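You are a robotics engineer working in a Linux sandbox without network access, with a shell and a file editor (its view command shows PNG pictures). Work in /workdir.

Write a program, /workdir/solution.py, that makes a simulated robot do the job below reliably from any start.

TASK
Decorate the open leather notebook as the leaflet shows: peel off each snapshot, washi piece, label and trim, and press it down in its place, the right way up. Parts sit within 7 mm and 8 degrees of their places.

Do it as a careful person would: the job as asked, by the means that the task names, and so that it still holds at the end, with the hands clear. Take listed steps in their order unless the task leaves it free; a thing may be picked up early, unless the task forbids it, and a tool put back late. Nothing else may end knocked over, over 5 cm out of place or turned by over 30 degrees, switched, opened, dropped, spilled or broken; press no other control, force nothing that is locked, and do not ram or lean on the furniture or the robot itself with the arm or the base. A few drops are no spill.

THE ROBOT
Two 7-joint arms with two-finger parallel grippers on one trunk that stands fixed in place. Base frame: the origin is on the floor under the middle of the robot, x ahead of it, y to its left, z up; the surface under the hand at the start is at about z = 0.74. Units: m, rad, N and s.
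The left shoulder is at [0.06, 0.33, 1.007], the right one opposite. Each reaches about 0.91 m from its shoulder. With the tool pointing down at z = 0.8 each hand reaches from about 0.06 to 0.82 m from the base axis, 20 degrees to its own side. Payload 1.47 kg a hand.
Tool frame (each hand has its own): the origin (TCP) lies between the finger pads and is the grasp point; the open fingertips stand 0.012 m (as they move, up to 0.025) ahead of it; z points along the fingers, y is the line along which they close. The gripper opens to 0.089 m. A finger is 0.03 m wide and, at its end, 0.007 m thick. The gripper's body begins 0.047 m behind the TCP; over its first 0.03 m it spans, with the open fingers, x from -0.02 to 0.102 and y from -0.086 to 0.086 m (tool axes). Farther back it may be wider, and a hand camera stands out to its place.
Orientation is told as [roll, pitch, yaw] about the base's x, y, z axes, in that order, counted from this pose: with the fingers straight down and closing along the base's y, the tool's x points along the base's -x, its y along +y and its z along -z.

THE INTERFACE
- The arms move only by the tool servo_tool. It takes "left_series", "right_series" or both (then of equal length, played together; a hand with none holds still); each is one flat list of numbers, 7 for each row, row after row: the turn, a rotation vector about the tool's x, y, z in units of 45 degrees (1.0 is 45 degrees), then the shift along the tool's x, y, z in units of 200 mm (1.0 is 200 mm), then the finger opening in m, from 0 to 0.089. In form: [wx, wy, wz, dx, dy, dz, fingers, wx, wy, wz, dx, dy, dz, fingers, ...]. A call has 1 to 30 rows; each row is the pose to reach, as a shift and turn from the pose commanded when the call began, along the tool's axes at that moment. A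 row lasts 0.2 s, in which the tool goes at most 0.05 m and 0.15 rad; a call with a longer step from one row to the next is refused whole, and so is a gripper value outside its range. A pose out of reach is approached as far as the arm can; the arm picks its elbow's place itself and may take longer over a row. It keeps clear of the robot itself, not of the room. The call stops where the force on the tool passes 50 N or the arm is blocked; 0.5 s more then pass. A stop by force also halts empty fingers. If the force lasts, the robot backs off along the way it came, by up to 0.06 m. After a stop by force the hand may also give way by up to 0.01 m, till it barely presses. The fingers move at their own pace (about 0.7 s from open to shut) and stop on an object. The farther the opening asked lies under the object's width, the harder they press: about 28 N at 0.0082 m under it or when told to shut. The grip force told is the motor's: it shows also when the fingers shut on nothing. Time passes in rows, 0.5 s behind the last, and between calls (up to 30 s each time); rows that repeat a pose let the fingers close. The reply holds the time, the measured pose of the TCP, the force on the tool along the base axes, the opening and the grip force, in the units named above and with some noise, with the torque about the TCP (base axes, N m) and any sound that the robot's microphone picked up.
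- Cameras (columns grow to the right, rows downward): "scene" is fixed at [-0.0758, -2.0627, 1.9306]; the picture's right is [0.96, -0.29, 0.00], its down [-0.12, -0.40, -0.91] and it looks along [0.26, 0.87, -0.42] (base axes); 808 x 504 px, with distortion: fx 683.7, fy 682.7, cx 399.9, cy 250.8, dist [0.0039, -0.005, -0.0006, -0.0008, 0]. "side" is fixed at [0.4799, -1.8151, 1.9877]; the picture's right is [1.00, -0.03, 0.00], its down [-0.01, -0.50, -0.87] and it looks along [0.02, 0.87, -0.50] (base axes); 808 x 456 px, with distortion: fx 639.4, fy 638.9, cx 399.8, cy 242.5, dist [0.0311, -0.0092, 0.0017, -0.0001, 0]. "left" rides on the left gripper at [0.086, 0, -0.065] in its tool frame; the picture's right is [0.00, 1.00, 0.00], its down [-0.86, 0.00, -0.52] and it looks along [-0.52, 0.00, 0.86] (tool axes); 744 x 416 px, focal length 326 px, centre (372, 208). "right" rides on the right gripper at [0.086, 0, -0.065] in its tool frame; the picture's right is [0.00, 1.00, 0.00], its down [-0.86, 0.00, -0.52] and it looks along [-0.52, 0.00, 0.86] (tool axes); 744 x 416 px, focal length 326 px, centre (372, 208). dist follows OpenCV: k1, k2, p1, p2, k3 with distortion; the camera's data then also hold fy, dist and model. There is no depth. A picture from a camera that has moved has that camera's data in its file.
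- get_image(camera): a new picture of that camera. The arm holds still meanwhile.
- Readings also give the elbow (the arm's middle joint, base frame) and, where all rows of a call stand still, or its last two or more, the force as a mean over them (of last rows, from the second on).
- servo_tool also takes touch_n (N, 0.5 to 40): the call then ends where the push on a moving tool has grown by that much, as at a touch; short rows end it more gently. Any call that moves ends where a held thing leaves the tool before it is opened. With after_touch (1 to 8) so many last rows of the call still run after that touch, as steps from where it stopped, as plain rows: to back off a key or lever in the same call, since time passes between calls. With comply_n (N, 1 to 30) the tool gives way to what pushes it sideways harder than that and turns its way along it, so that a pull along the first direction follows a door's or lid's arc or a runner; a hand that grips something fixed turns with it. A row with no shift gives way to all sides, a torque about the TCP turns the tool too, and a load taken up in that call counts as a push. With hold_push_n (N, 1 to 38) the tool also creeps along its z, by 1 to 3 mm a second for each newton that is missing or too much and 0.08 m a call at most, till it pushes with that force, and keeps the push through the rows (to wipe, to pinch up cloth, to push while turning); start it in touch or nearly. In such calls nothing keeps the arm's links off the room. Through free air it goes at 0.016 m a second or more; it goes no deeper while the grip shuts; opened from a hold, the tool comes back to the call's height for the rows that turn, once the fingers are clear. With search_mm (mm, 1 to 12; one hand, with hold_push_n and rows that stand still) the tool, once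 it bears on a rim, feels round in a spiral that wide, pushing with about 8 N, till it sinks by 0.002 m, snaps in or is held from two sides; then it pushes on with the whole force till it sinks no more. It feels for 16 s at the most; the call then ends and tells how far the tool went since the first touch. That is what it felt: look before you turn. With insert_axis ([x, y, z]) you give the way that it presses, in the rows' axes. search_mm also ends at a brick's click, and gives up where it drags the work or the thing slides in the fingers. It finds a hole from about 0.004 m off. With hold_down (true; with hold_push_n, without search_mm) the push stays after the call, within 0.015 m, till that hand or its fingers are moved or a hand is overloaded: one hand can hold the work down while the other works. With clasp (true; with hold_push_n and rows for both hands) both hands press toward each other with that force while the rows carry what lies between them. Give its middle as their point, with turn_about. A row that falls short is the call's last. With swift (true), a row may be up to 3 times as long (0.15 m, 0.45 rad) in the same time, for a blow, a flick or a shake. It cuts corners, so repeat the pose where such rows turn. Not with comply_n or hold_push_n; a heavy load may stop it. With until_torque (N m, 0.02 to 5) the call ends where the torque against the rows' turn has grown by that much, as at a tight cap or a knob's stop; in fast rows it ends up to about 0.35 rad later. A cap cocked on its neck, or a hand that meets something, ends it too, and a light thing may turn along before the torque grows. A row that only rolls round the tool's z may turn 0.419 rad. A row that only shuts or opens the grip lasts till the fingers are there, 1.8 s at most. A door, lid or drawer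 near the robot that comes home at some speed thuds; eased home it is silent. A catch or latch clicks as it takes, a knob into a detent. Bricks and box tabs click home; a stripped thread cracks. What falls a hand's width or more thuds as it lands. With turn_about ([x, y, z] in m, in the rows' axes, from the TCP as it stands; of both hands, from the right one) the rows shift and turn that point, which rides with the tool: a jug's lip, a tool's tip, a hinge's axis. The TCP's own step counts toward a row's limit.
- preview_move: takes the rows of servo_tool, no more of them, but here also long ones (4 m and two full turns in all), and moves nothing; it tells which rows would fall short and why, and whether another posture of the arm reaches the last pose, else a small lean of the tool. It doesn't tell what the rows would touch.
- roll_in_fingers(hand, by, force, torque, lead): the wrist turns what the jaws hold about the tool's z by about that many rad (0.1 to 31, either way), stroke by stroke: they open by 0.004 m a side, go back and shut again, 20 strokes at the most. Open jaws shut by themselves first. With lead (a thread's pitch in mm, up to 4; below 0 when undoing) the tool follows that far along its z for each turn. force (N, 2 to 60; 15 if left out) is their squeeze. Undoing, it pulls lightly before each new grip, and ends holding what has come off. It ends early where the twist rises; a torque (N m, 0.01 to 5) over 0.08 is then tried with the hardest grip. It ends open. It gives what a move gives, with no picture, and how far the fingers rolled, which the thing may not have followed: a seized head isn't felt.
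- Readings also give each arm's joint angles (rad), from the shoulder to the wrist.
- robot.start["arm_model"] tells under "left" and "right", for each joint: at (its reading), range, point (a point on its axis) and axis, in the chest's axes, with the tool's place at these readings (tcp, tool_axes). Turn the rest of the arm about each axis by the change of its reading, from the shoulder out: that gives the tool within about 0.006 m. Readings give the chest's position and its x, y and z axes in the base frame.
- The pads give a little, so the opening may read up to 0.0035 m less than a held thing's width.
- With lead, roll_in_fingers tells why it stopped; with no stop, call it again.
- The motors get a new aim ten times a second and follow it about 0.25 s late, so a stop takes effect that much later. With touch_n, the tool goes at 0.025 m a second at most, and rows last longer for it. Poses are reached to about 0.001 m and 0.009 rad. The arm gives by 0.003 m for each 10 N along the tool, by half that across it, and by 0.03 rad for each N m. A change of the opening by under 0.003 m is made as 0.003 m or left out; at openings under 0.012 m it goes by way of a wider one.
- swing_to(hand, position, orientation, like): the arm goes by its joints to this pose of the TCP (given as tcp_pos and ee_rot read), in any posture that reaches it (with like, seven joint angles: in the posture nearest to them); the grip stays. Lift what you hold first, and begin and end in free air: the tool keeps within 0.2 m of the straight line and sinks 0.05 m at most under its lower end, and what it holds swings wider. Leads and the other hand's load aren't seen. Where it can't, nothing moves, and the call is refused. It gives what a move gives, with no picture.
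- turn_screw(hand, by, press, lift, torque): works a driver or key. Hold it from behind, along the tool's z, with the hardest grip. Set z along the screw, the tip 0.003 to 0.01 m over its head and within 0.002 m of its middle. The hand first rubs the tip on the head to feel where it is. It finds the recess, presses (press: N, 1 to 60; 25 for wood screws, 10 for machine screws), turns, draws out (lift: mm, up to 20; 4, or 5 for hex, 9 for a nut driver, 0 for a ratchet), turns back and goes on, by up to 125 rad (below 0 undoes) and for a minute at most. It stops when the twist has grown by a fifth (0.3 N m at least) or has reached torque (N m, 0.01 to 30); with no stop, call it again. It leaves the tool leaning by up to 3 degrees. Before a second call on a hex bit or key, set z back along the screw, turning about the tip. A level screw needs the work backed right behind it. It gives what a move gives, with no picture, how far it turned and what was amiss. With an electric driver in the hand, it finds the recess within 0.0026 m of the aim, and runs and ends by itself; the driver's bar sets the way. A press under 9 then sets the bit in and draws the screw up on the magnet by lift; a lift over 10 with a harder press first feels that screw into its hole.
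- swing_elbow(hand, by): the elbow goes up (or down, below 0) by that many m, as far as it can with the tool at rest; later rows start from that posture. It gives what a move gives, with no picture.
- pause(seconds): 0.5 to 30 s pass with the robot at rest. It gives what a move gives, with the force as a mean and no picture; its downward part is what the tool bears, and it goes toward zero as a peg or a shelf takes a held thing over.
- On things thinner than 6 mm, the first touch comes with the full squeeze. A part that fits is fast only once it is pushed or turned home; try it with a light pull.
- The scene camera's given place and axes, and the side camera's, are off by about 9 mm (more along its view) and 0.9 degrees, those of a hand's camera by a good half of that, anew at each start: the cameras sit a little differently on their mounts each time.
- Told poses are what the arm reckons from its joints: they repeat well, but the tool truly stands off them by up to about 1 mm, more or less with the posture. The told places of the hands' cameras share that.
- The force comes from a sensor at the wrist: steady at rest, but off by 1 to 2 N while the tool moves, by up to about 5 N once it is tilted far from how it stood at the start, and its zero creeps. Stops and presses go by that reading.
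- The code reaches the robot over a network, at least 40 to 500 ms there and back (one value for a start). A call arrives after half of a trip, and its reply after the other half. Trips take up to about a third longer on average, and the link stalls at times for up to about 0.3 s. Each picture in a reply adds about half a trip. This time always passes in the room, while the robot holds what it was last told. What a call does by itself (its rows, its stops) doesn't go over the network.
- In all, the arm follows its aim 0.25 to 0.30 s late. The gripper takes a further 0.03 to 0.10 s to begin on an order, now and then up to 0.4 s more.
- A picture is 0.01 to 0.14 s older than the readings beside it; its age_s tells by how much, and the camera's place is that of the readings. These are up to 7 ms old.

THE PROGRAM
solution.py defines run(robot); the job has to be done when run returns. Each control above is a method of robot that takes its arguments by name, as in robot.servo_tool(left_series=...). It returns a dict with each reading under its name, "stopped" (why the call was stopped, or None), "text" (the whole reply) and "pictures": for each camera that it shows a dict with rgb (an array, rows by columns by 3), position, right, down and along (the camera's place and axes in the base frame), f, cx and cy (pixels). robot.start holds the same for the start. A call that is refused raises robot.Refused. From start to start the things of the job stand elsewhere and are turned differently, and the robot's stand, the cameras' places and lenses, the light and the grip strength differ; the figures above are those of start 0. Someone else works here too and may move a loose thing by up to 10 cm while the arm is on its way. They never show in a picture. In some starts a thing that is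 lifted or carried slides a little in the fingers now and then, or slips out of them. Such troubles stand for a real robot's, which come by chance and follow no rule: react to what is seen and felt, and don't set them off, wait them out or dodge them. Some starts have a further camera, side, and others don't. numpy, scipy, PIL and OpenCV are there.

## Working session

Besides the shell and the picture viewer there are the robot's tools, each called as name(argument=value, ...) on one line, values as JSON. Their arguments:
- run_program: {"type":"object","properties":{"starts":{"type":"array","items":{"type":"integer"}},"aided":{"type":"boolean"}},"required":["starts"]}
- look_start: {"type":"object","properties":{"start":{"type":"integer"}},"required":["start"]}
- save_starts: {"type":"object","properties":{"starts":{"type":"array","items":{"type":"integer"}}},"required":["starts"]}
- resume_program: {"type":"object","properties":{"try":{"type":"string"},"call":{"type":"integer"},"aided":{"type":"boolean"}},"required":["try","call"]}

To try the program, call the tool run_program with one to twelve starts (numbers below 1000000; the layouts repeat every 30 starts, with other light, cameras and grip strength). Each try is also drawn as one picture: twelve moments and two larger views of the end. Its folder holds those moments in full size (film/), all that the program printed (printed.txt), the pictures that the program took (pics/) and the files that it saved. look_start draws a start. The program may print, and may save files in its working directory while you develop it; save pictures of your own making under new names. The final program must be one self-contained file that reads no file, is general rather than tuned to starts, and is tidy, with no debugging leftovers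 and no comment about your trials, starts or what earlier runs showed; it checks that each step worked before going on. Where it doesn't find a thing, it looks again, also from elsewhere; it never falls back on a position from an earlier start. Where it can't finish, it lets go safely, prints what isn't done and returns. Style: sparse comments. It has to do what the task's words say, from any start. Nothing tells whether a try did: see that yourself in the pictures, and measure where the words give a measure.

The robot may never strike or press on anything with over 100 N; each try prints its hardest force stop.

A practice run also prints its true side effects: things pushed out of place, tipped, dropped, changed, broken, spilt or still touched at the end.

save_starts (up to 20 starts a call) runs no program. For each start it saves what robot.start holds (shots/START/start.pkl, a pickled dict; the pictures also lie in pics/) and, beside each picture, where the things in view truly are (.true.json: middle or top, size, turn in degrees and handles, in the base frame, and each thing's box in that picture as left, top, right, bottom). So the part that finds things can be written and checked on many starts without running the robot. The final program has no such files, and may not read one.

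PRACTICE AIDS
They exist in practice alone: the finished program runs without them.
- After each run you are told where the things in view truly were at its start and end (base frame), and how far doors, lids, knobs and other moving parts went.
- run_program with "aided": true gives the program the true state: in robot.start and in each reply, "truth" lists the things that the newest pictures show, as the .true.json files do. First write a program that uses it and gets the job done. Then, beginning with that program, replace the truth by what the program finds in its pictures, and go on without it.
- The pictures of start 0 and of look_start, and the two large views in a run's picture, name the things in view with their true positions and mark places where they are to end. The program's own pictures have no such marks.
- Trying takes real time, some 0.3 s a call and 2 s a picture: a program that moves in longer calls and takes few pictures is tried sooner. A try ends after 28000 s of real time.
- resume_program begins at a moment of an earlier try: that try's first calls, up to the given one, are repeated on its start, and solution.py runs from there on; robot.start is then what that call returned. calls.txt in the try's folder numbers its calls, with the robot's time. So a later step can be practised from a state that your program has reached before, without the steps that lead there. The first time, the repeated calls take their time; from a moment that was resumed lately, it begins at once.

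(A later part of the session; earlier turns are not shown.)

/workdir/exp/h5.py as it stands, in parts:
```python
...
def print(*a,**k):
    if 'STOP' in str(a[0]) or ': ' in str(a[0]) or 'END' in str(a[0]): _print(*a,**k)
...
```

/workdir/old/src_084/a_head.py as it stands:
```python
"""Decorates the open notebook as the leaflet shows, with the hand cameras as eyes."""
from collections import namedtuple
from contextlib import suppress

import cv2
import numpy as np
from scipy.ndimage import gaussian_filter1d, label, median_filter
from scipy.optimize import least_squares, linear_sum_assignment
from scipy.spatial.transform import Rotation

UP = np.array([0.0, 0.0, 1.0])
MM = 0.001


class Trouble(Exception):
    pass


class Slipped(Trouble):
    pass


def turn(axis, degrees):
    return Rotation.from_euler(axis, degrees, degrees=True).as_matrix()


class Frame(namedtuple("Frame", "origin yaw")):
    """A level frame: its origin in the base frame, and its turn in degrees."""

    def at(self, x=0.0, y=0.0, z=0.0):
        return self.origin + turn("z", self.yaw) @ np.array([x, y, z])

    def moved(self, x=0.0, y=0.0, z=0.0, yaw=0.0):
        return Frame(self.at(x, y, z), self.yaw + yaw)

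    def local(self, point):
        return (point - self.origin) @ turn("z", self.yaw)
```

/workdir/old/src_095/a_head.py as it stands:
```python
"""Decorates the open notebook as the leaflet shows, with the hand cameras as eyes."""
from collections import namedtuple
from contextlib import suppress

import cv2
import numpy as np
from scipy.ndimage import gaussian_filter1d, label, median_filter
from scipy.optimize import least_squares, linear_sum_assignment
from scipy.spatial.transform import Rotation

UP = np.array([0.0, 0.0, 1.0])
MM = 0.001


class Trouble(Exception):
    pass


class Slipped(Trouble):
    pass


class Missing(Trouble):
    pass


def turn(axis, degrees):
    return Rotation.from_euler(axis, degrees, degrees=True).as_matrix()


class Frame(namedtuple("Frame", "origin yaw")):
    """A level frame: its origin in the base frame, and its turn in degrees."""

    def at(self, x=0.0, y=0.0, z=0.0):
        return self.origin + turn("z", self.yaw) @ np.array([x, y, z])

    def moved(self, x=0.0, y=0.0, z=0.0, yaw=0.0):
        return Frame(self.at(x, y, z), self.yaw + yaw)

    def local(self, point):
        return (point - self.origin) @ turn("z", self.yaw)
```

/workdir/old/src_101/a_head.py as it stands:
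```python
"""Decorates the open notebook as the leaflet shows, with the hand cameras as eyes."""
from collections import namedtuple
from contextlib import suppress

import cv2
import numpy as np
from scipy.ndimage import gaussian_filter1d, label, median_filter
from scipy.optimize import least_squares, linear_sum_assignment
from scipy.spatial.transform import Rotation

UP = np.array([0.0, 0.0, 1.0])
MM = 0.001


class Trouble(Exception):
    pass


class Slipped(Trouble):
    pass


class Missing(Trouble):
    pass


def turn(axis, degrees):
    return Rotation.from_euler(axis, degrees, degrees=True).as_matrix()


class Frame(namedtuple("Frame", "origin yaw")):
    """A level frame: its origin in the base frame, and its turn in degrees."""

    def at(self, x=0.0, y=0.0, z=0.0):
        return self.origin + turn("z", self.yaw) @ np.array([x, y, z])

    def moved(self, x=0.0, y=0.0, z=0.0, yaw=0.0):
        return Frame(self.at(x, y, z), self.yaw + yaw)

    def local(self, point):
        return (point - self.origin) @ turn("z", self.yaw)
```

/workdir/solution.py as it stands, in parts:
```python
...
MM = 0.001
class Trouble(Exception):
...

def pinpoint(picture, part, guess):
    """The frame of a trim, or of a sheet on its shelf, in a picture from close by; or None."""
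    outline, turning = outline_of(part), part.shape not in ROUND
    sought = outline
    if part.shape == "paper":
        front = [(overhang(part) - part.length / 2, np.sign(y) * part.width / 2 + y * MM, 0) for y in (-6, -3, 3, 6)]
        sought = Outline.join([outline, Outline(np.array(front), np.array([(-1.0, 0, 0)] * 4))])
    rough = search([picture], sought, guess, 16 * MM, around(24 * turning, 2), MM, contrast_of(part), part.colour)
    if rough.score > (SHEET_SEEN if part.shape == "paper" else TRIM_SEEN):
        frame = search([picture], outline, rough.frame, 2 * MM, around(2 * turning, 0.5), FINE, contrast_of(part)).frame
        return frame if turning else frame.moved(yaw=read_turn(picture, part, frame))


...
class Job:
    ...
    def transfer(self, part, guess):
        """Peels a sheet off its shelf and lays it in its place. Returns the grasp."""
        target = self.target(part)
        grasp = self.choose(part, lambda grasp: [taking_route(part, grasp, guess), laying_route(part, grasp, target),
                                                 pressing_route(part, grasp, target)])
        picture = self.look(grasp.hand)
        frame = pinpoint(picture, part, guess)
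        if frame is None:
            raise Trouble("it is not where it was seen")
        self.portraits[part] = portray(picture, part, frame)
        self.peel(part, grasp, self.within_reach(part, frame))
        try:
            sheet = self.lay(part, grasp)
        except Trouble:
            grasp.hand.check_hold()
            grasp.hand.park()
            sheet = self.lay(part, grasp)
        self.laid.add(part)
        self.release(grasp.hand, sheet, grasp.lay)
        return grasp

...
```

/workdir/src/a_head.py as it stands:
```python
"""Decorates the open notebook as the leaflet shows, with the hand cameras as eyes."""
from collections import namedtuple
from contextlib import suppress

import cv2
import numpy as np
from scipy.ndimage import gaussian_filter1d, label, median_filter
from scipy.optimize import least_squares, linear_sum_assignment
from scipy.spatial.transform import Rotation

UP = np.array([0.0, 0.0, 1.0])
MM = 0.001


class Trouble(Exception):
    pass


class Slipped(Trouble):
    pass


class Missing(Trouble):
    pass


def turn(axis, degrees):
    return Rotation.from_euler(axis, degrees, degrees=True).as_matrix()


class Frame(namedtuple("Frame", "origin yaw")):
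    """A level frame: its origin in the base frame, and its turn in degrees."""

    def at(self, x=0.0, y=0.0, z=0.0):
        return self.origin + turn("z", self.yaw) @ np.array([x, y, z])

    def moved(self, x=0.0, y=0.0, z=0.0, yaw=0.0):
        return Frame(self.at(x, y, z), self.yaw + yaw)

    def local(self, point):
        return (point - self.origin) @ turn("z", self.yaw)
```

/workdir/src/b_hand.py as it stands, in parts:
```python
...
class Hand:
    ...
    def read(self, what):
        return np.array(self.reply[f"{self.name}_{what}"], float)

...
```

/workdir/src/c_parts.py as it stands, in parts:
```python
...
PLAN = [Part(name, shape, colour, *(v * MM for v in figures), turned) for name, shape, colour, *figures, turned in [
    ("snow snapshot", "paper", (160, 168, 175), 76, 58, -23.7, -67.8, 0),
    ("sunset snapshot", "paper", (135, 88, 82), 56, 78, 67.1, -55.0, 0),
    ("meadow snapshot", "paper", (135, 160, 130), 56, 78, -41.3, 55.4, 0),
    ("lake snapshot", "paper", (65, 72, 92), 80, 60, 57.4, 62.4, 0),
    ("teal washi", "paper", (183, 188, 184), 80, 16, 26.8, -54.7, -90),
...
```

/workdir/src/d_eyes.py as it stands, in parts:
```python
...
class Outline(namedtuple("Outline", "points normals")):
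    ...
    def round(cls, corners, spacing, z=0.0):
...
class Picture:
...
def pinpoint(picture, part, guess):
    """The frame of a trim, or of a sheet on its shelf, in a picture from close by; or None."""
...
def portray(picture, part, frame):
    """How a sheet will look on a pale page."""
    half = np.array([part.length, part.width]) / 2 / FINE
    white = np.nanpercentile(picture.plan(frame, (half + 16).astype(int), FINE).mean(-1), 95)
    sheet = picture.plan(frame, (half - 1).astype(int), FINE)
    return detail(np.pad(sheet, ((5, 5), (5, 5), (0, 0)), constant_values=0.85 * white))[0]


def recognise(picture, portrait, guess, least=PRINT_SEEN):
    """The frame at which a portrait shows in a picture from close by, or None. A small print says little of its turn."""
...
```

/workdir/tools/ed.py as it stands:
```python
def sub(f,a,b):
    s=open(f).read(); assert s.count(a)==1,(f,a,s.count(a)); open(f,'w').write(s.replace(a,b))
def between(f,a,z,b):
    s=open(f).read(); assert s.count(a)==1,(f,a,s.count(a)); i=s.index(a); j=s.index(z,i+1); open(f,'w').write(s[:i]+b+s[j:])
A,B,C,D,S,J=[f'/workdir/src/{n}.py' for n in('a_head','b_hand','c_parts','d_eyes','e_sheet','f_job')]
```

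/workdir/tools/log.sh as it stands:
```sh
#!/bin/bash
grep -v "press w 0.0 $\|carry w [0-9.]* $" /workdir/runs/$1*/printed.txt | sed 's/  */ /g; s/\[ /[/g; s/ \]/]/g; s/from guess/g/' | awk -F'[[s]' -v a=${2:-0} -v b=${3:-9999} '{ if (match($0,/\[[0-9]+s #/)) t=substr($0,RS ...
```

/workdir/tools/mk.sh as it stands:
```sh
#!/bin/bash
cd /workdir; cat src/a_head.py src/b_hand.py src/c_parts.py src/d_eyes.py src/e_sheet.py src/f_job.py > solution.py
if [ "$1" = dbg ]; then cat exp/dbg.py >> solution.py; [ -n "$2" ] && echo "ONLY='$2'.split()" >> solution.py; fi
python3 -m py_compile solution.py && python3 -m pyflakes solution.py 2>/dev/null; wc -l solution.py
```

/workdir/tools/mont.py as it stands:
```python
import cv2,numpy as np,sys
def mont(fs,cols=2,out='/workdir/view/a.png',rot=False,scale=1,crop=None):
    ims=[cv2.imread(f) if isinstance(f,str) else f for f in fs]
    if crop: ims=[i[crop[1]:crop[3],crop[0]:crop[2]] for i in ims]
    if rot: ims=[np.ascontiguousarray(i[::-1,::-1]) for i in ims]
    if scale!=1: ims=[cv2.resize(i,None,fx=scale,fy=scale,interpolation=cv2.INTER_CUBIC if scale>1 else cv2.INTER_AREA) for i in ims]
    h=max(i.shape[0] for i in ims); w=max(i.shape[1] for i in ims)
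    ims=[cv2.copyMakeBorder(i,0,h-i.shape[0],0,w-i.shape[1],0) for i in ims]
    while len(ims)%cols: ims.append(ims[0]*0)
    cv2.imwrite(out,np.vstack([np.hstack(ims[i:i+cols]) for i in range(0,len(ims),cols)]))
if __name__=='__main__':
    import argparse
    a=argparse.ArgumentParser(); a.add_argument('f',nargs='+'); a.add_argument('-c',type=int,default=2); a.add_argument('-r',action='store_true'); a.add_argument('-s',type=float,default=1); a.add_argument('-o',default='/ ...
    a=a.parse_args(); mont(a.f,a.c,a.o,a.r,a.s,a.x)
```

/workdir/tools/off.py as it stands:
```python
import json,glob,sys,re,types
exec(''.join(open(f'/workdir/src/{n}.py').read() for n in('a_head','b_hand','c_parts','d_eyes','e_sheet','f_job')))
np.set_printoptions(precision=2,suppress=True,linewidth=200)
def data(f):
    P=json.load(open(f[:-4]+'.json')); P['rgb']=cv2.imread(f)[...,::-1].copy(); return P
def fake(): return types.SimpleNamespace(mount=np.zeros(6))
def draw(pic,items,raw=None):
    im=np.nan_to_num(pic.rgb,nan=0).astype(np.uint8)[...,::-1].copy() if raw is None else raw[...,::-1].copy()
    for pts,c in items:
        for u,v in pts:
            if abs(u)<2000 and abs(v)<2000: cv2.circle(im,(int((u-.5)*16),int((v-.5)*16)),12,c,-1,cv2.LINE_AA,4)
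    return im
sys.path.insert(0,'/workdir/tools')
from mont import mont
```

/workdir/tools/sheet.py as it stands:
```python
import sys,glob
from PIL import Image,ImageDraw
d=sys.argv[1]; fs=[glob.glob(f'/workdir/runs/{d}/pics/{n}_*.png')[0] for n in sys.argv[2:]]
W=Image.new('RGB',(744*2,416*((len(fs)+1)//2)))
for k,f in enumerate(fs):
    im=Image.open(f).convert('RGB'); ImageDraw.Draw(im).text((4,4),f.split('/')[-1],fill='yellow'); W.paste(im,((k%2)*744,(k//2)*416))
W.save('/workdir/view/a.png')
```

```bash
cd /workdir && tools/mk.sh; for s in 3 8; do grep -v "press w\|shelved\|spot_book\|calibrated\| flat \|lay w" runs/100_start$s/printed.txt | sed 's/  */ /g' | cut -c1-130; done
```

```text
1154 solution.py
[102s #54] snow snapshot left 90 -1 38 68
 [102s #55] pinpoint 0.6 from guess [0. 2. 0.] -0.5 err [ 0.8 0.7 -0.7] -0.6 
 pushed back [0. 0. 0.] short bite 0.0
 SETTING BACK snow 0.012
 [124s #68] release w 31.2 -6,2,15 0,-1,9 0,0,11
snow snapshot: forced
 outline 0.55
[162s #89] seek snow snapshot z 66 err [ 0.2 -1.5 -0.7] -0.2 tilt 0
[176s #94] snow snapshot left 270 1 38 68
 [176s #95] pinpoint 0.52 from guess [2. 1. 0.] 0.5 err [ 2.2 -0.5 -0.7] 0.2 
 pushed back [ 9. 3. -0.] short bite 0.0
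 [190s #104] peel w 0.4 q [-1.5 -1.2 1.9 1.2 0.5 0.7 2.4] 
 [208s #115] release w 31.5 -6,2,20 -7,3,21 -11,5,27 2,1,6
 [209s #117] onpage [-1. 1. 0.] 0.0 TRUE OFF [-0.3 0.8 0. ] 0.0
 [229s #127] onpage [-1. 1. 0.] 0.0 TRUE OFF [-1.3 0.8 0. ] 0.0
[242s #132] meadow snapshot left 270 1 38 68
 [242s #133] pinpoint 0.61 from guess [-1.5 0. 0. ] 0.5 err [ 0.8 1.1 -0.7] 0.2 
 pushed back [0. 0. 0.] short bite 0.0
 wiggle 3 [0.1 0. 0.6]
 SETTING BACK meadow 0.015
 [267s #148] release w 24.7 1,0,-10 3,-1,2 0,-1,12 -4,-1,19 -8,-1,26 2,0,9
meadow snapshot: forced
 outline 0.61
[304s #168] seek meadow snapshot z 66 err [ 0.9 1. -0.7] 0.8 tilt 0
[315s #172] meadow snapshot left 270 1 38 74
 [315s #173] pinpoint 0.62 from guess [0. 0. 0.] -1.0 err [ 0.9 1. -0.7] -0.2 
 pushed back [17. -1. 0.] short bite -5.0
 wiggle 3 [0.1 0.4 1. ]
 [330s #182] peel w 0.4 q [-1.2 -0.7 1.5 2.4 2. 0.3 0.3] 4,2,3 6,1,-4
 [351s #194] release w 24.3 0,1,4 -5,2,16 -6,1,18 1,-1,6
 [352s #196] onpage [-0. -3. 0.] 0.0 TRUE OFF [ 0.3 -2.4 0. ] 0.0
 [372s #206] onpage [-0. -3. 0.] 0.0 TRUE OFF [-0.7 -3.4 0. ] 0.0
[386s #210] teal washi right 270 1 44 68
 [386s #211] pinpoint 0.47 from guess [ 1. -1.5 0. ] 0.5 err [ 1.2 -1.1 -0.7] 0.2 
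 pushed back [0. 0. 0.] short bite 0.0
 SETTING BACK teal 0.011
 [408s #224] release w 32.7 1,1,8 -1,-2,15 -3,-4,20 1,1,6
teal washi: forced
 outline 0.46
[434s #241] seek teal washi z 34 err [ 1.2 0.9 -0.7] 1.8 tilt 0
[446s #244] teal washi right 270 1 38 68
 [446s #245] pinpoint 0.45 from guess [ 10. -13.5 0. ] -2.5 err [ 11.7 -12.3 -0.7] -0.8 
teal washi: it lies too far back on its shelf
 outline 0.48
[484s #265] seek teal washi z 34 err [ 1.2 0.9 -0.7] 1.8 tilt 0
[496s #268] teal washi right 270 1 38 74
 [496s #269] pinpoint 0.44 from guess [ 10.5 -13.5 0. ] -3.5 err [ 12.2 -12.4 -0.7] -1.8 
teal washi: it lies too far back on its shelf
 outline 0.47
[536s #291] seek teal washi z 34 err [ 1.2 0.9 -0.7] 1.8 tilt 0
[548s #294] teal washi right 270 1 50 74
 [548s #295] pinpoint 0.43 from guess [ 0. -1.5 0. ] -1.5 err [ 1.3 -0.6 -0.7] 0.2 
 pushed back [10.1 -0.5 0. ] short bite 0.0
 [563s #302] peel w 0.4 q [ 0.7 0.5 0.6 1.6 -1.1 1.1 0.1] 0,-1,3
 [582s #313] release w 31.9 2,-1,11 0,-3,16 -3,-5,23 2,-1,9
 [584s #315] onpage [ 0.5 -0.5 0. ] 0.0 TRUE OFF [0.3 0.2 0. ] 0.0
 [596s #322] onpage [ 0.5 -0.5 0. ] 0.0 TRUE OFF [0.3 1.2 0. ] 0.0
 REFUSED swing_to 603.9 it found no way there; nothing moved
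 REFUSED swing_to 603.9 it found no way there; nothing moved
[610s #330] blue washi left 270 1 38 68
 [610s #331] pinpoint 0.69 from guess [0.5 0.5 0. ] 0.5 err [ 0.1 0.2 -0.7] 0.2 
 pushed back [0. 0. 0.] short bite 0.0
 SETTING BACK blue 0.016
 [632s #344] release w 32.3 -2,0,11 -1,2,16 0,0,21 0,3,8
blue washi: forced
 outline 0.65
[672s #366] seek blue washi z 34 err [-0.4 -1.9 -0.7] -0.2 tilt 0
[685s #371] blue washi left 270 1 38 74
 [685s #372] pinpoint 0.59 from guess [1.5 2.5 0. ] 0.5 err [ 1.1 0.5 -0.7] 0.2 
blue washi: it lies too far back on its shelf
 outline 0.65
[722s #393] seek blue washi z 34 err [-1.9 -1.9 -0.7] -0.2 tilt 0
[734s #396] blue washi left 90 -1 38 68
 [734s #397] pinpoint 0.62 from guess [1.5 2.5 0. ] 0.5 err [-0.4 0.6 -0.7] 0.2 
blue washi: it lies too far back on its shelf
 outline 0.65
[771s #417] seek blue washi z 34 err [-0.4 -1.9 -0.7] -0.2 tilt 0
[782s #420] blue washi left 90 -1 38 74
 [782s #421] pinpoint 0.6 from guess [-0. 3. 0.] 0.5 err [-0.4 1.1 -0.7] 0.2 
blue washi: it lies too far back on its shelf
[796s #430] yellow label left 270 1 38 68
 [796s #431] pinpoint 0.6 from guess [ 1. -1.9 0. ] 0.0 err [ 1.7 -0.1 -0.7] -0.2 
 pushed back [0. 0. 0.] short bite 0.0
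 SETTING BACK yellow 0.016
 [817s #443] release w 22.4 -4,0,14 -9,0,22 2,0,8
yellow label: forced
 outline 0.5
[853s #463] seek yellow label z 66 err [ 0.7 0.8 -0.7] -2.2 tilt 0
[860s #465] yellow label left 270 1 38 74
 [860s #466] pinpoint 0.47 from guess [ 0.5 -0.5 0. ] 2.0 err [ 1.2 0.3 -0.7] -0.2 
 pushed back [17.5 -0.5 0. ] short bite -5.5
 [871s #473] peel w 0.4 q [-1.8 -1.3 1.4 2.5 2.1 1.2 0.2] 0,0,4
 [889s #484] release w 23.2 1,-2,3 -2,0,17 0,-2,9
 [890s #486] onpage [ 1.5 -2. 0. ] 0.0 TRUE OFF [2.2 0.1 0. ] 0.0
 odd press [-10.5 5.7 29.1] tip -0.3 cmd -10.5 [ 1.2 0.4 -0.7 2.3 0.4 0.6 0.2]
 [902s #493] onpage [ 1. -2. 0.] 0.0 TRUE OFF [ 2.2 -0.9 0. ] 0.0
 ELBOW y 0.456 (room 0.432) q4 2.71
Not done: blue washi
END 906.5 495 87.349723535 book (array([541.8, 51. , 752.3]), np.float64(0.0))
[107s #51] snow snapshot left 90 -1 38 68
 [107s #52] pinpoint 0.57 from guess [0. 0. 0.] 0.5 err [ 1. 1.1 -0.2] 0.5 
 pushed back [0. 0. 0.] short bite 0.0
 SETTING BACK snow 0.012
 [133s #65] release w 31.2 -2,-1,10 0,-3,7 0,0,10
snow snapshot: forced
 outline 0.53
[173s #86] seek snow snapshot z 66 err [ 0.5 1. -0.2] 0.0 tilt 0
[185s #89] snow snapshot left 90 -1 38 74
 [185s #90] pinpoint 0.46 from guess [0. 0.5 0. ] -0.5 err [ 0.5 1.5 -0.2] -0.5 
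 pushed back [9. 1.5 0. ] short bite 0.0
 [200s #97] peel w 0.5 q [ 0.9 0.9 0.5 1. -1.4 1.2 0. ] 
 [219s #107] release w 31.2 -3,1,16 -3,2,14 0,-2,4
 [221s #109] onpage [-1. 0. 0.] 0.0 TRUE OFF [-1.3 -0.2 0. ] -1.0
 [243s #119] onpage [-1. 0. 0.] 0.0 TRUE OFF [-0.3 -0.2 0. ] 0.0
[255s #124] meadow snapshot left 90 -1 38 74
 [255s #125] pinpoint 0.63 from guess [0. 0. 0.] 0.5 err [ 1.5 1. -0.2] 0.5 
 pushed back [0. 0. 0.] short bite 0.0
 wiggle 3 [0.3 0.1 0.1]
 SETTING BACK meadow 0.015
 [283s #139] release w 24.7 0,-2,-11 -7,1,16 -10,2,20 1,0,6
meadow snapshot: forced
 outline 0.61
[315s #157] seek meadow snapshot z 66 err [ 0.8 -0.3 -0.2] 0.8 tilt 0
[328s #161] meadow snapshot left 270 1 38 74
 [328s #162] pinpoint 0.61 from guess [0. 0. 0.] -1.0 err [ 0.8 -0.3 -0.2] -0.2 
 pushed back [13. 0. 0.] short bite -1.0
 wiggle 3 [0.6 0.1 0.2]
 [346s #171] peel w 0.5 q [ 0.4 -0.2 -0.1 2.5 -1.9 0.2 -2.7] 4,0,-7
 REFUSED swing_to 345.9 it found no way there; nothing moved
 REFUSED swing_to 345.9 it found no way there; nothing moved
 REFUSED swing_to 345.9 it found no way there; nothing moved
 [373s #187] release w 24.5 -1,1,4 -5,2,17 -6,3,20 1,-1,6
 [374s #189] onpage [ 1.5 -2.5 0. ] 0.0 TRUE OFF [ 2.3 -2.4 0. ] 0.0
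 [398s #199] onpage [ 1.5 -2.5 0. ] 0.0 TRUE OFF [ 2.3 -1.4 0. ] -1.0
[414s #205] teal washi right 90 -1 38 68
 [414s #206] pinpoint 0.51 from guess [-1.5 0.5 0. ] 0.5 err [ 0.2 0.2 -0.2] 0.2 
 pushed back [0. 0. 0.] short bite 0.0
 SETTING BACK teal 0.011
 [440s #219] release w 32.4 0,0,4 -1,0,10 -2,-1,16 -3,-3,21 1,1,8
teal washi: forced
 outline 0.44
[482s #239] seek teal washi z 34 err [ 0. 0.3 -0.2] 0.0 tilt 0
[495s #242] teal washi right 270 1 38 68
 [495s #243] pinpoint 0.46 from guess [ -6.5 -11. 0. ] 0.0 err [ -6.5 -10.7 -0.2] 0.0 
 pushed back [ 9.5 -11. 0. ] short bite 0.0
 [512s #250] peel w 0.5 q [ 0.5 0.3 0.8 2. -1.3 1.2 0.4] 1,-2,3
 [531s #259] release w 32.9 0,-2,3 2,-4,10 0,0,4
 [532s #261] onpage NONE TRUE OFF [ 2.3 12.2 0. ] 0.0
teal washi: it does not show where it should
[570s #281] teal washi left 270 1 38 68
 [572s #283] onpage NONE TRUE OFF [ 2.3 12.2 0. ] 0.0
teal washi: it does not show where it should
[619s #306] teal washi left 270 1 38 74
 [620s #308] onpage NONE TRUE OFF [ 2.3 12.2 0. ] 0.0
teal washi: it does not show where it should
[633s #314] blue washi left 90 -1 56 68
 [633s #315] pinpoint 0.67 from guess [0.5 0. 0. ] -0.5 err [ 1. 0.2 -0.2] -0.5 
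 pushed back [0. 0. 0.] short bite 0.0
 SETTING BACK blue 0.016
 [660s #328] release w 32.9 0,-1,7 -2,2,13 -2,4,18 1,0,4
blue washi: forced
 outline 0.69
[694s #348] seek blue washi z 34 err [ 1. 0.3 -0.2] 0.0 tilt 0
[707s #351] blue washi left 90 -1 50 74
 [707s #352] pinpoint 0.63 from guess [0. 0.5 0. ] 0.5 err [ 1. 0.8 -0.2] 0.5 
 pushed back [16. 0.5 0. ] short bite -4.0
 [725s #359] peel w 0.0 q [ 0.6 0.5 0.7 1.7 -1.1 1.1 0.2] 
blue washi: it is not between the fingers
 outline 0.68
[756s #376] seek blue washi z 34 err [ 1. 0.3 -0.2] 0.0 tilt 0
[768s #379] blue washi left 90 -1 44 68
 [768s #380] pinpoint 0.62 from guess [-0.5 0.5 0. ] 0.5 err [ 0.5 0.8 -0.2] 0.5 
blue washi: it lies too far back on its shelf
 outline 0.69
[809s #400] seek blue washi z 34 err [ 0.5 0.3 -0.2] 0.0 tilt 0
[821s #403] blue washi left 270 1 56 68
 [821s #404] pinpoint 0.62 from guess [ 1. -1. 0.] 0.5 err [ 1.5 -0.7 -0.2] 0.5 
blue washi: it lies too far back on its shelf
[835s #410] yellow label left 270 1 44 68
 [835s #411] pinpoint 0.6 from guess [ 1. -0.4 0. ] 0.0 err [ 1. 0.6 -0.2] 0.0 
 pushed back [0. 0. 0.] short bite 0.0
 SETTING BACK yellow 0.016
 [859s #423] release w 22.1 -3,0,12 -6,-2,20 2,0,8
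yellow label: forced
 outline 0.5
[887s #439] seek yellow label z 66 err [-0.5 0.6 -0.2] -2.0 tilt 0
[894s #441] yellow label left 270 1 38 74
 [894s #442] pinpoint 0.47 from guess [ 0.6 -1. 0. ] 2.0 err [ 0.1 -0.4 -0.2] 0.0 
yellow label: it lies too far back on its shelf
 outline 0.49
[928s #459] seek yellow label z 66 err [-0.5 0.6 -0.2] 4.0 tilt 0
[939s #463] yellow label left 270 1 38 68
 [939s #464] pinpoint 0.47 from guess [ 1. -0.5 0. ] -2.5 err [ 0.5 0.1 -0.2] 1.5 
yellow label: it lies too far back on its shelf
 outline 0.51
[981s #483] seek yellow label z 66 err [-0.5 0.6 -0.2] -4.0 tilt 0
[989s #485] yellow label left 270 1 50 74
 [989s #486] pinpoint 0.46 from guess [ 0.5 -0.5 0. ] 4.5 err [ 0. 0.1 -0.2] 0.5 
yellow label: it lies too far back on its shelf
Not done: teal washi, blue washi, yellow label
END 995.3 489 92.724946341 book (array([488. , 12. , 752.8]), np.float64(0.0))
```

run_program(starts=[123,121])

```text
start 123: the program ran to its end; ended at 868 s after 499 calls; force stops 0; side effects: none; picture: runs/101_start123/film.png
truly, at the start (base frame, m): small lake snapshot middle [0.598, 0.347, 0.819], turned -90.0 degrees; small meadow snapshot middle [0.586, 0.242, 0.819], turned -90.0 degrees; small sunset snapshot middle [0.586, -0.142, 0.819], turned -90.0 degrees; small snow snapshot middle [0.596, -0.247, 0.819], turned -90.0 degrees; long beige washi piece middle [0.448, 0.265, 0.787], turned 0.0 degrees; long teal washi piece middle [0.448, 0.215, 0.787], turned 0.0 degrees; long red washi piece middle [0.448, -0.115, 0.787], turned 0.0 degrees; long blue washi piece middle [0.448, -0.165, 0.787], turned 0.0 degrees; yellow caption label middle [0.585, 0.432, 0.819], turned 0.0 degrees; pink caption label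 middle [0.585, -0.332, 0.819], turned 0.0 degrees; stick-on wax seal middle [0.437, 0.34, 0.79], turned -90.0 degrees; stick-on gold star middle [0.438, 0.41, 0.79], turned -90.0 degrees; stick-on purple heart middle [0.437, -0.24, 0.79], turned -90.0 degrees; stick-on mint button middle [0.437, -0.31, 0.79], turned -90.0 degrees; sticker project board middle [0.505, 0.05, 0.779], turned -90.0 degrees; open leather notebook middle [0.54, 0.05, 0.75], turned -90.0 degrees
truly, at the end (base frame, m): small lake snapshot middle [0.592, 0.121, 0.753], turned -90.0 degrees; small meadow snapshot middle [0.493, 0.112, 0.753], turned -90.0 degrees; small sunset snapshot middle [0.602, 0.004, 0.753], turned -90.0 degrees; small snow snapshot middle [0.51, -0.008, 0.753], turned -90.0 degrees; long beige washi piece middle [0.535, 0.119, 0.753], turned -90.0 degrees; long teal washi piece middle [0.561, 0.008, 0.753], turned -90.0 degrees; long red washi piece middle [0.467, 0.001, 0.753], turned -92.0 degrees; long blue washi piece middle [0.592, 0.076, 0.753], turned 0.0 degrees; yellow caption label middle [0.45, 0.133, 0.753], turned -90.0 degrees; pink caption label middle [0.439, -0.012, 0.753], turned -90.0 degrees; stick-on wax seal middle [0.447, 0.085, 0.755], turned -90.0 degrees; stick-on gold star middle [0.49, 0.039, 0.756], turned -91.0 degrees; stick-on purple heart middle [0.529, 0.04, 0.755], turned -92.0 degrees; stick-on mint button middle [0.444, 0.035, 0.755], turned -90.0 degrees
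All parts are pressed down in their places.

start 121: the program ran to its end; ended at 967 s after 614 calls; force stops 0; side effects: none; picture: runs/101_start121/film.png
truly, at the start (base frame, m): small lake snapshot middle [0.598, 0.397, 0.819], turned -90.0 degrees; small meadow snapshot middle [0.586, 0.292, 0.819], turned -90.0 degrees; small sunset snapshot middle [0.586, -0.092, 0.819], turned -90.0 degrees; small snow snapshot middle [0.596, -0.197, 0.819], turned -90.0 degrees; long beige washi piece middle [0.448, 0.315, 0.787], turned 0.0 degrees; long teal washi piece middle [0.448, 0.265, 0.787], turned 0.0 degrees; long red washi piece middle [0.448, -0.065, 0.787], turned 0.0 degrees; long blue washi piece middle [0.448, -0.115, 0.787], turned 0.0 degrees; yellow caption label middle [0.585, 0.482, 0.819], turned 0.0 degrees; pink caption label middle [0.585, -0.282, 0.819], turned 0.0 degrees; stick-on wax seal middle [0.437, 0.39, 0.79], turned -90.0 degrees; stick-on gold star middle [0.438, 0.46, 0.79], turned -90.0 degrees; stick-on purple heart middle [0.437, -0.19, 0.79], turned -90.0 degrees; stick-on mint button middle [0.437, -0.26, 0.79], turned -90.0 degrees; sticker project board middle [0.505, 0.1, 0.779], turned -90.0 degrees; open leather notebook middle [0.54, 0.1, 0.75], turned -90.0 degrees
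truly, at the end (base frame, m): small lake snapshot middle [0.597, 0.166, 0.753], turned -90.0 degrees; small meadow snapshot middle [0.498, 0.157, 0.753], turned -90.0 degrees; small sunset snapshot middle [0.604, 0.048, 0.753], turned -90.0 degrees; small snow snapshot middle [0.514, 0.031, 0.753], turned -89.0 degrees; long beige washi piece middle [0.542, 0.162, 0.753], turned -90.0 degrees; long teal washi piece middle [0.565, 0.049, 0.753], turned -90.0 degrees; long red washi piece middle [0.468, 0.045, 0.753], turned -90.0 degrees; long blue washi piece middle [0.598, 0.121, 0.753], turned 0.0 degrees; yellow caption label middle [0.453, 0.178, 0.753], turned -90.0 degrees; pink caption label middle [0.446, 0.032, 0.753], turned -90.0 degrees; stick-on wax seal middle [0.452, 0.13, 0.756], turned -92.0 degrees; stick-on gold star middle [0.493, 0.084, 0.755], turned -90.0 degrees; stick-on purple heart middle [0.533, 0.083, 0.755], turned -88.0 degrees; stick-on mint button middle [0.445, 0.079, 0.755], turned -90.0 degrees
beige washi: it is not between the fingers
wax seal: it does not show where it should
All parts are pressed down in their places.
```

```bash
cd /workdir && cp solution.py old/solution_101.py && cp -r src old/src_101 && cat tools/end.py | head -30; ls runs/101_start121/pics/*.png | xargs -n1 basename | sed 's/.png//; s/_left/l/; s/_right/r/' | tr '\n' ' '; python3 tools/end.py <<'EOF'
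123: 592 121 -90 493 112 -90 602 4 -90 510 -8 -90 535 119 -90 561 8 -90 467 1 -92 592 76 0 450 133 -90 439 -12 -90 447 85 -90 490 39 -91 529 40 -92 444 35 -90
121: 597 166 -90 498 157 -90 604 48 -90 514 31 -89 542 162 -90 565 49 -90 468 45 -90 598 121 0 453 178 -90 446 32 -90 452 130 -92 493 84 -90 533 83 -88 445 79 -90
EOF
```

```text
# usage: lines on stdin: "start: x y yaw x y yaw ..." (mm, deg) in the order of the run's report
import sys,numpy as np
exec(open('/workdir/src/a_head.py').read()); exec(open('/workdir/src/c_parts.py').read())
order='lake meadow sunset snow beige teal red blue yellow pink wax gold purple mint'.split()
P=[[p for p in PLAN if p.name.split()[0]==k][0] for k in order]
for line in sys.stdin:
    if ':' not in line: continue
    n,v=line.split(':'); v=np.array(v.split(),float).reshape(14,3)
    yaw=np.array([t+(0 if 'washi' in p.name or 'label' in p.name else 90)-p.turn for p,t in zip(P,v[:,2])])
    w=np.array([1]*10+[4]*4)[:,None]
    loc=np.array([[p.x,p.y] for p in P])*1e3
    by=np.median(yaw); best=None
    for by in np.arange(by-.7,by+.71,.1):
        d=v[:,:2]-loc@turn('z',by)[:2,:2].T; o=(d*w).sum(0)/w.sum(); c=(w*(d-o)**2).sum()
        if best is None or c<best[0]: best=c,by,o,np.linalg.norm(d-o,axis=1)
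    _,by,o,e=best; k=np.argsort(-e)[:3]; a=np.abs(yaw-by)
    print(n,'book',o.round(1),round(by,1),'| worst mm',[(order[i],round(float(e[i]),1)) for i in k],'| worst deg',order[a.argmax()],round(a.max(),1))
000l 000r 000_scene 000_side 006l 007r 011l 012r 031l 033l 036l 038l 041l 046r 048r 051r 053r 056r 063l 074l 078l 084l 092l 105l 112l 135l 139l 147l 159l 167l 181l 185l 192l 204l 211l 221l 225l 232l 243l 249r 259r 262r 268r 277r 285l 302l 303r 306l 307r 310l 316l 325l 329l 335l 342l 349l 368l 372l 378l 385l 393l 412l 415l 422l 429l 433l 446l 449l 455l 463l 469l 488l 492l 498l 505l 512l 519l 525l 531l 537l 543l 549l 562l 563r 566l 567r 570l 574l 579l 586l 592l 597l 603l 609l 615l 621l 627l 633l 640l 645l 650r 657r 663r 668r 123 book [534.1  59.5] 0.1 | worst mm [('red', 4.5), ('teal', 3.2), ('meadow', 2.8)] | worst deg red 2.1
121 book [537.9 103. ] -0.5 | worst mm [('snow', 4.5), ('blue', 2.4), ('red', 2.4)] | worst deg purple 2.5
```

```bash
cd /workdir && cat > exp/re3.py <<'EOF'
exec(open('/workdir/tools/off.py').read())
import pickle
def load(m):
    p=Picture.__new__(Picture); p.hand=types.SimpleNamespace(mount=m['mount']); p.told,p.f,p.centre=m['told'],m['f'],m['centre']
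    p.rgb=m['rgb'].astype(np.float32); p.rgb[m['nan']]=np.nan; return p
def true(m,part):
    t=[t for n,t in m['truth'].items() if part.name.split()[0] in n][0]
    return Frame(np.array([*t['centre'][:2],t['foot_top_z'][0]]),t['yaw']+(0 if 'washi' in part.name or 'label' in part.name else 90))
def level(p,por,g):
    return next((round(l,2) for l in (.7,.6,.5,.42,.35,.25) if recognise(p,por,g,l)),0)
for run in sys.argv[1:]:
    por={}
    for f in sorted(glob.glob(f'runs/{run}/shot*.pkl')):
        m=pickle.load(open(f,'rb')); g=Frame(*m['guess']); part=[p for p in PLAN if p.name==m['part']][0]
        if g.origin[2]<.775 or m['kind']!='pin': continue
        p=load(m); t=true(m,part)
        if part not in por: por[part]=portray(p,part,pinpoint(p,part,g)); continue
        r=recognise(p,por[part],g)
        print(run,part.name,'true z',round(t.origin[2],3),'rec',r and (t.local(r.origin)*1e3,round(r.yaw-t.yaw,1)),flush=True)
EOF
(timeout 250 python3 exp/re3.py 100_start3 & timeout 250 python3 exp/re3.py 100_start8; wait) | sort | cut -c1-120; python3 tools/sheet.py 101_start121 285 310 316 549 574 579
```

```text
100_start3 blue washi true z 0.787 rec (array([ 0.56,  0.06, -0.66]), np.float64(-0.2))
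100_start3 blue washi true z 0.787 rec (array([ 0.57,  0.55, -0.66]), np.float64(-0.2))
100_start3 blue washi true z 0.787 rec (array([ 1.07,  0.55, -0.66]), np.float64(-0.2))
100_start3 meadow snapshot true z 0.819 rec (array([ 1.86,  0.96, -0.66]), np.float64(-0.2))
100_start3 snow snapshot true z 0.819 rec (array([ 2.72, -1.03, -0.66]), np.float64(-0.2))
100_start3 teal washi true z 0.787 rec (array([ 1.78, -1.13, -0.66]), np.float64(1.8))
100_start3 teal washi true z 0.787 rec (array([ 2.28, -1.11, -0.66]), np.float64(1.8))
100_start3 teal washi true z 0.787 rec None
100_start3 yellow label true z 0.819 rec (array([ 5.16,  0.7 , -0.66]), np.float64(-1.2))
100_start8 blue washi true z 0.787 rec (array([ 3.99,  0.78, -0.16]), np.float64(0.0))
100_start8 blue washi true z 0.787 rec (array([ 4.49, -0.73, -0.16]), np.float64(0.0))
100_start8 blue washi true z 0.787 rec (array([ 6.99,  0.28, -0.16]), np.float64(0.0))
100_start8 meadow snapshot true z 0.819 rec (array([ 1.83, -0.28, -0.16]), np.float64(-0.2))
100_start8 snow snapshot true z 0.819 rec (array([ 1.  ,  1.5 , -0.16]), np.float64(0.0))
100_start8 teal washi true z 0.787 rec (array([ 0.  ,  0.25, -0.16]), np.float64(1.0))
100_start8 yellow label true z 0.819 rec (array([ 4.01, -0.01, -0.16]), np.float64(-1.0))
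100_start8 yellow label true z 0.819 rec (array([ 4.01, -0.01, -0.16]), np.float64(-1.0))
100_start8 yellow label true z 0.819 rec (array([ 4.02,  0.15, -0.16]), np.float64(1.0))
```

View /workdir/view/a.png

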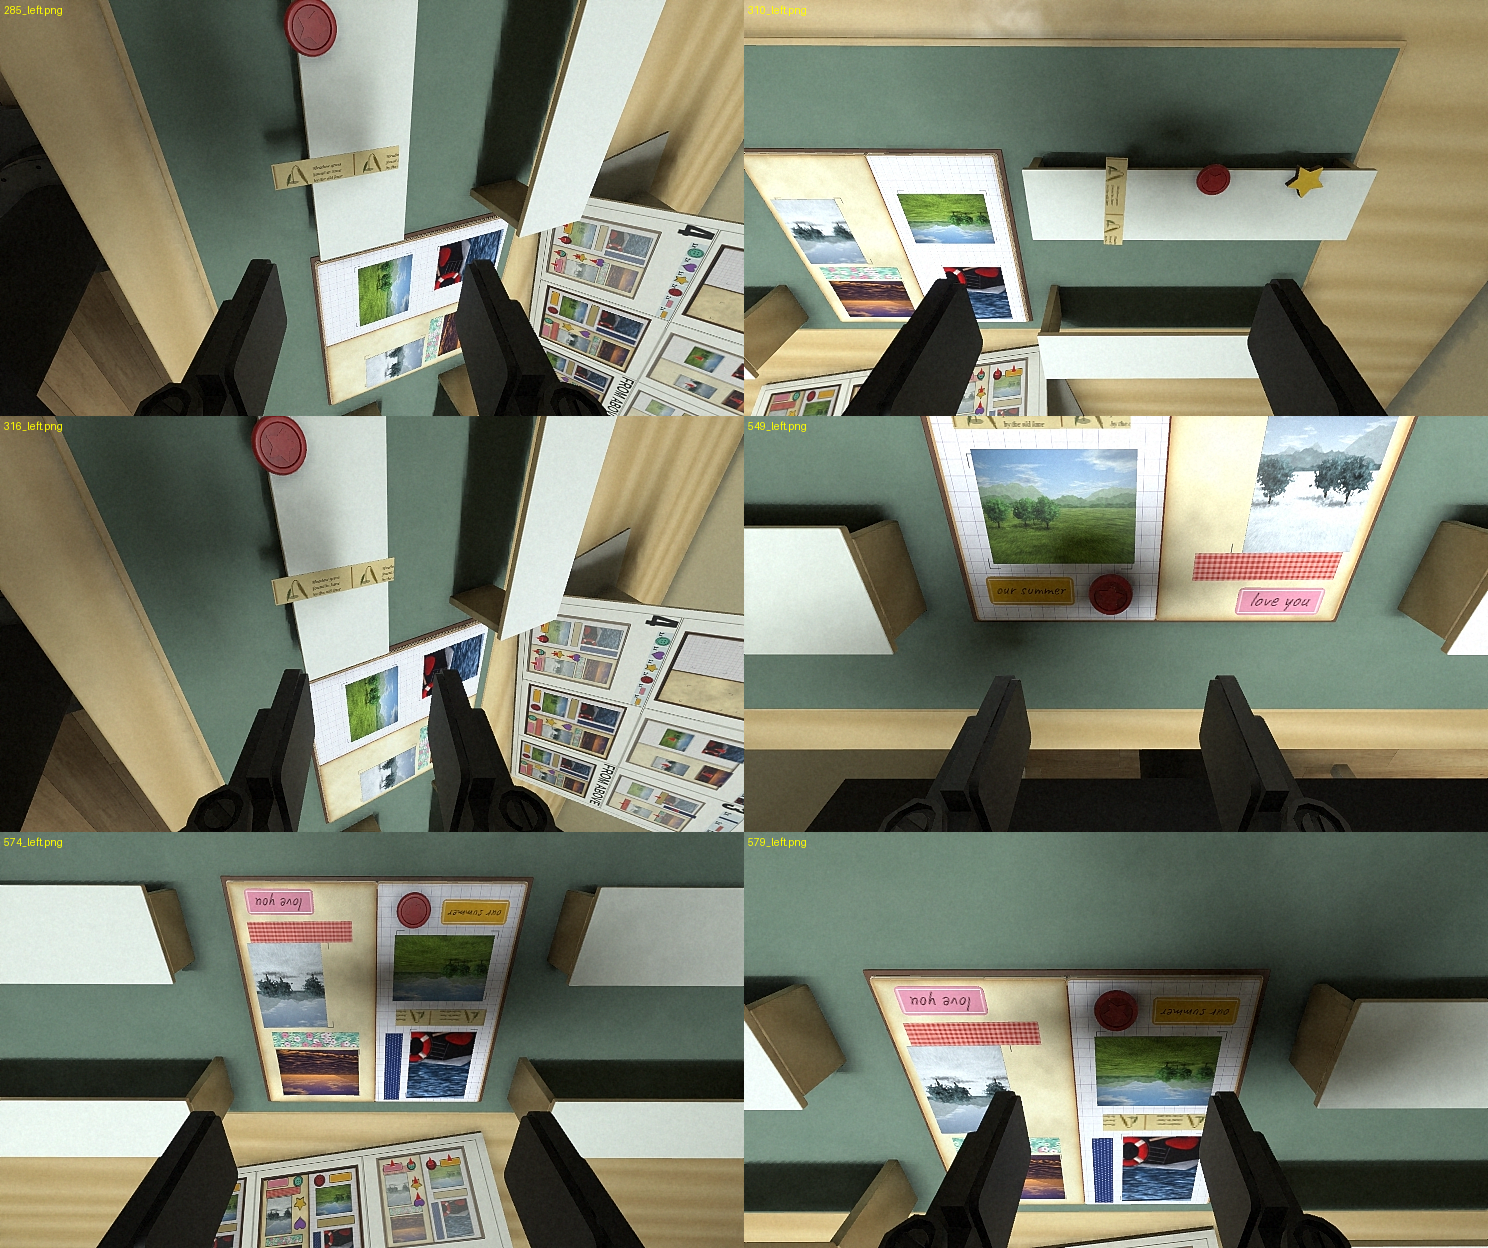

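```bash
cd /workdir && cat > /tmp/e.py <<'EOF'
exec(open('/workdir/tools/ed.py').read())
sub(D,"def pinpoint(picture, part, guess):","def pinpoint(picture, part, guess, reach=16 * MM):")
sub(D,"sought, guess, 16 * MM, around","sought, guess, reach, around")
sub(J,'''        frame = pinpoint(picture, part, guess)
        if frame is None:
            raise Trouble("it is not where it was seen")
''','''        # One that got away has just been found from close by, and its shadow is not to be taken for it.
        frame = pinpoint(picture, part, guess, 6 * MM) if part in self.homes else pinpoint(picture, part, guess)
        if frame is None:
            raise Trouble("it is not where it was seen")
''')
sub(J,'''        # One that got away has just been found from close by, and its shadow is not to be taken for it.
''','''        # A sheet that got away has just been found from close by, so its place is known well.
''')
s=open('/workdir/exp/re3.py').read().replace("r=recognise(p,por[part],g)","r=pinpoint(p,part,g,6*MM); assert r and np.linalg.norm(t.local(r.origin))<4*MM")
open('/workdir/exp/re3.py','w').write(s)
EOF
python3 /tmp/e.py && python3 exp/re3.py 100_start3 100_start8 | cut -c1-120; if [ ${PIPESTATUS[0]} = 0 ]; then tools/mk.sh; else echo FALLBACK; cp old/solution_101.py solution.py; fi; diff old/solution_101.py solution.py
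```

```text
100_start3 snow snapshot true z 0.819 rec (array([ 2.22, -0.53, -0.66]), np.float64(0.2))
100_start3 meadow snapshot true z 0.819 rec (array([ 0.86,  0.97, -0.66]), np.float64(-0.2))
100_start3 teal washi true z 0.787 rec (array([ 1.78, -0.65, -0.66]), np.float64(0.2))
100_start3 teal washi true z 0.787 rec (array([ 1.78, -0.65, -0.66]), np.float64(0.2))
100_start3 teal washi true z 0.787 rec (array([ 1.28, -0.64, -0.66]), np.float64(0.2))
100_start3 blue washi true z 0.787 rec (array([ 1.08,  0.53, -0.66]), np.float64(0.2))
100_start3 blue washi true z 0.787 rec (array([-0.43,  0.56, -0.66]), np.float64(0.2))
100_start3 blue washi true z 0.787 rec (array([-0.43,  1.06, -0.66]), np.float64(0.2))
100_start3 yellow label true z 0.819 rec (array([ 1.18,  0.32, -0.66]), np.float64(-0.2))
100_start8 snow snapshot true z 0.819 rec (array([ 0.5 ,  1.5 , -0.16]), np.float64(-0.5))
100_start8 meadow snapshot true z 0.819 rec (array([ 0.83, -0.27, -0.16]), np.float64(-0.2))
100_start8 teal washi true z 0.787 rec (array([-0.5 ,  0.75, -0.16]), np.float64(-0.5))
100_start8 blue washi true z 0.787 rec (array([ 0.99,  0.78, -0.16]), np.float64(0.5))
100_start8 blue washi true z 0.787 rec (array([ 0.49,  0.78, -0.16]), np.float64(0.5))
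100_start8 blue washi true z 0.787 rec (array([ 1.49, -0.73, -0.16]), np.float64(0.5))
100_start8 yellow label true z 0.819 rec (array([ 0.05, -0.41, -0.16]), np.float64(0.0))
100_start8 yellow label true z 0.819 rec (array([ 0.51,  0.14, -0.16]), np.float64(1.5))
100_start8 yellow label true z 0.819 rec (array([ 0.02,  0.07, -0.16]), np.float64(0.5))
1155 solution.py
520c520
< def pinpoint(picture, part, guess):
---
> def pinpoint(picture, part, guess, reach=16 * MM):
527c527
<     rough = search([picture], sought, guess, 16 * MM, around(24 * turning, 2), MM, contrast_of(part), part.colour)
---
>     rough = search([picture], sought, guess, reach, around(24 * turning, 2), MM, contrast_of(part), part.colour)
1025c1025,1026
<         frame = pinpoint(picture, part, guess)
---
>         # A sheet that got away has just been found from close by, so its place is known well.
>         frame = pinpoint(picture, part, guess, 6 * MM) if part in self.homes else pinpoint(picture, part, guess)
```

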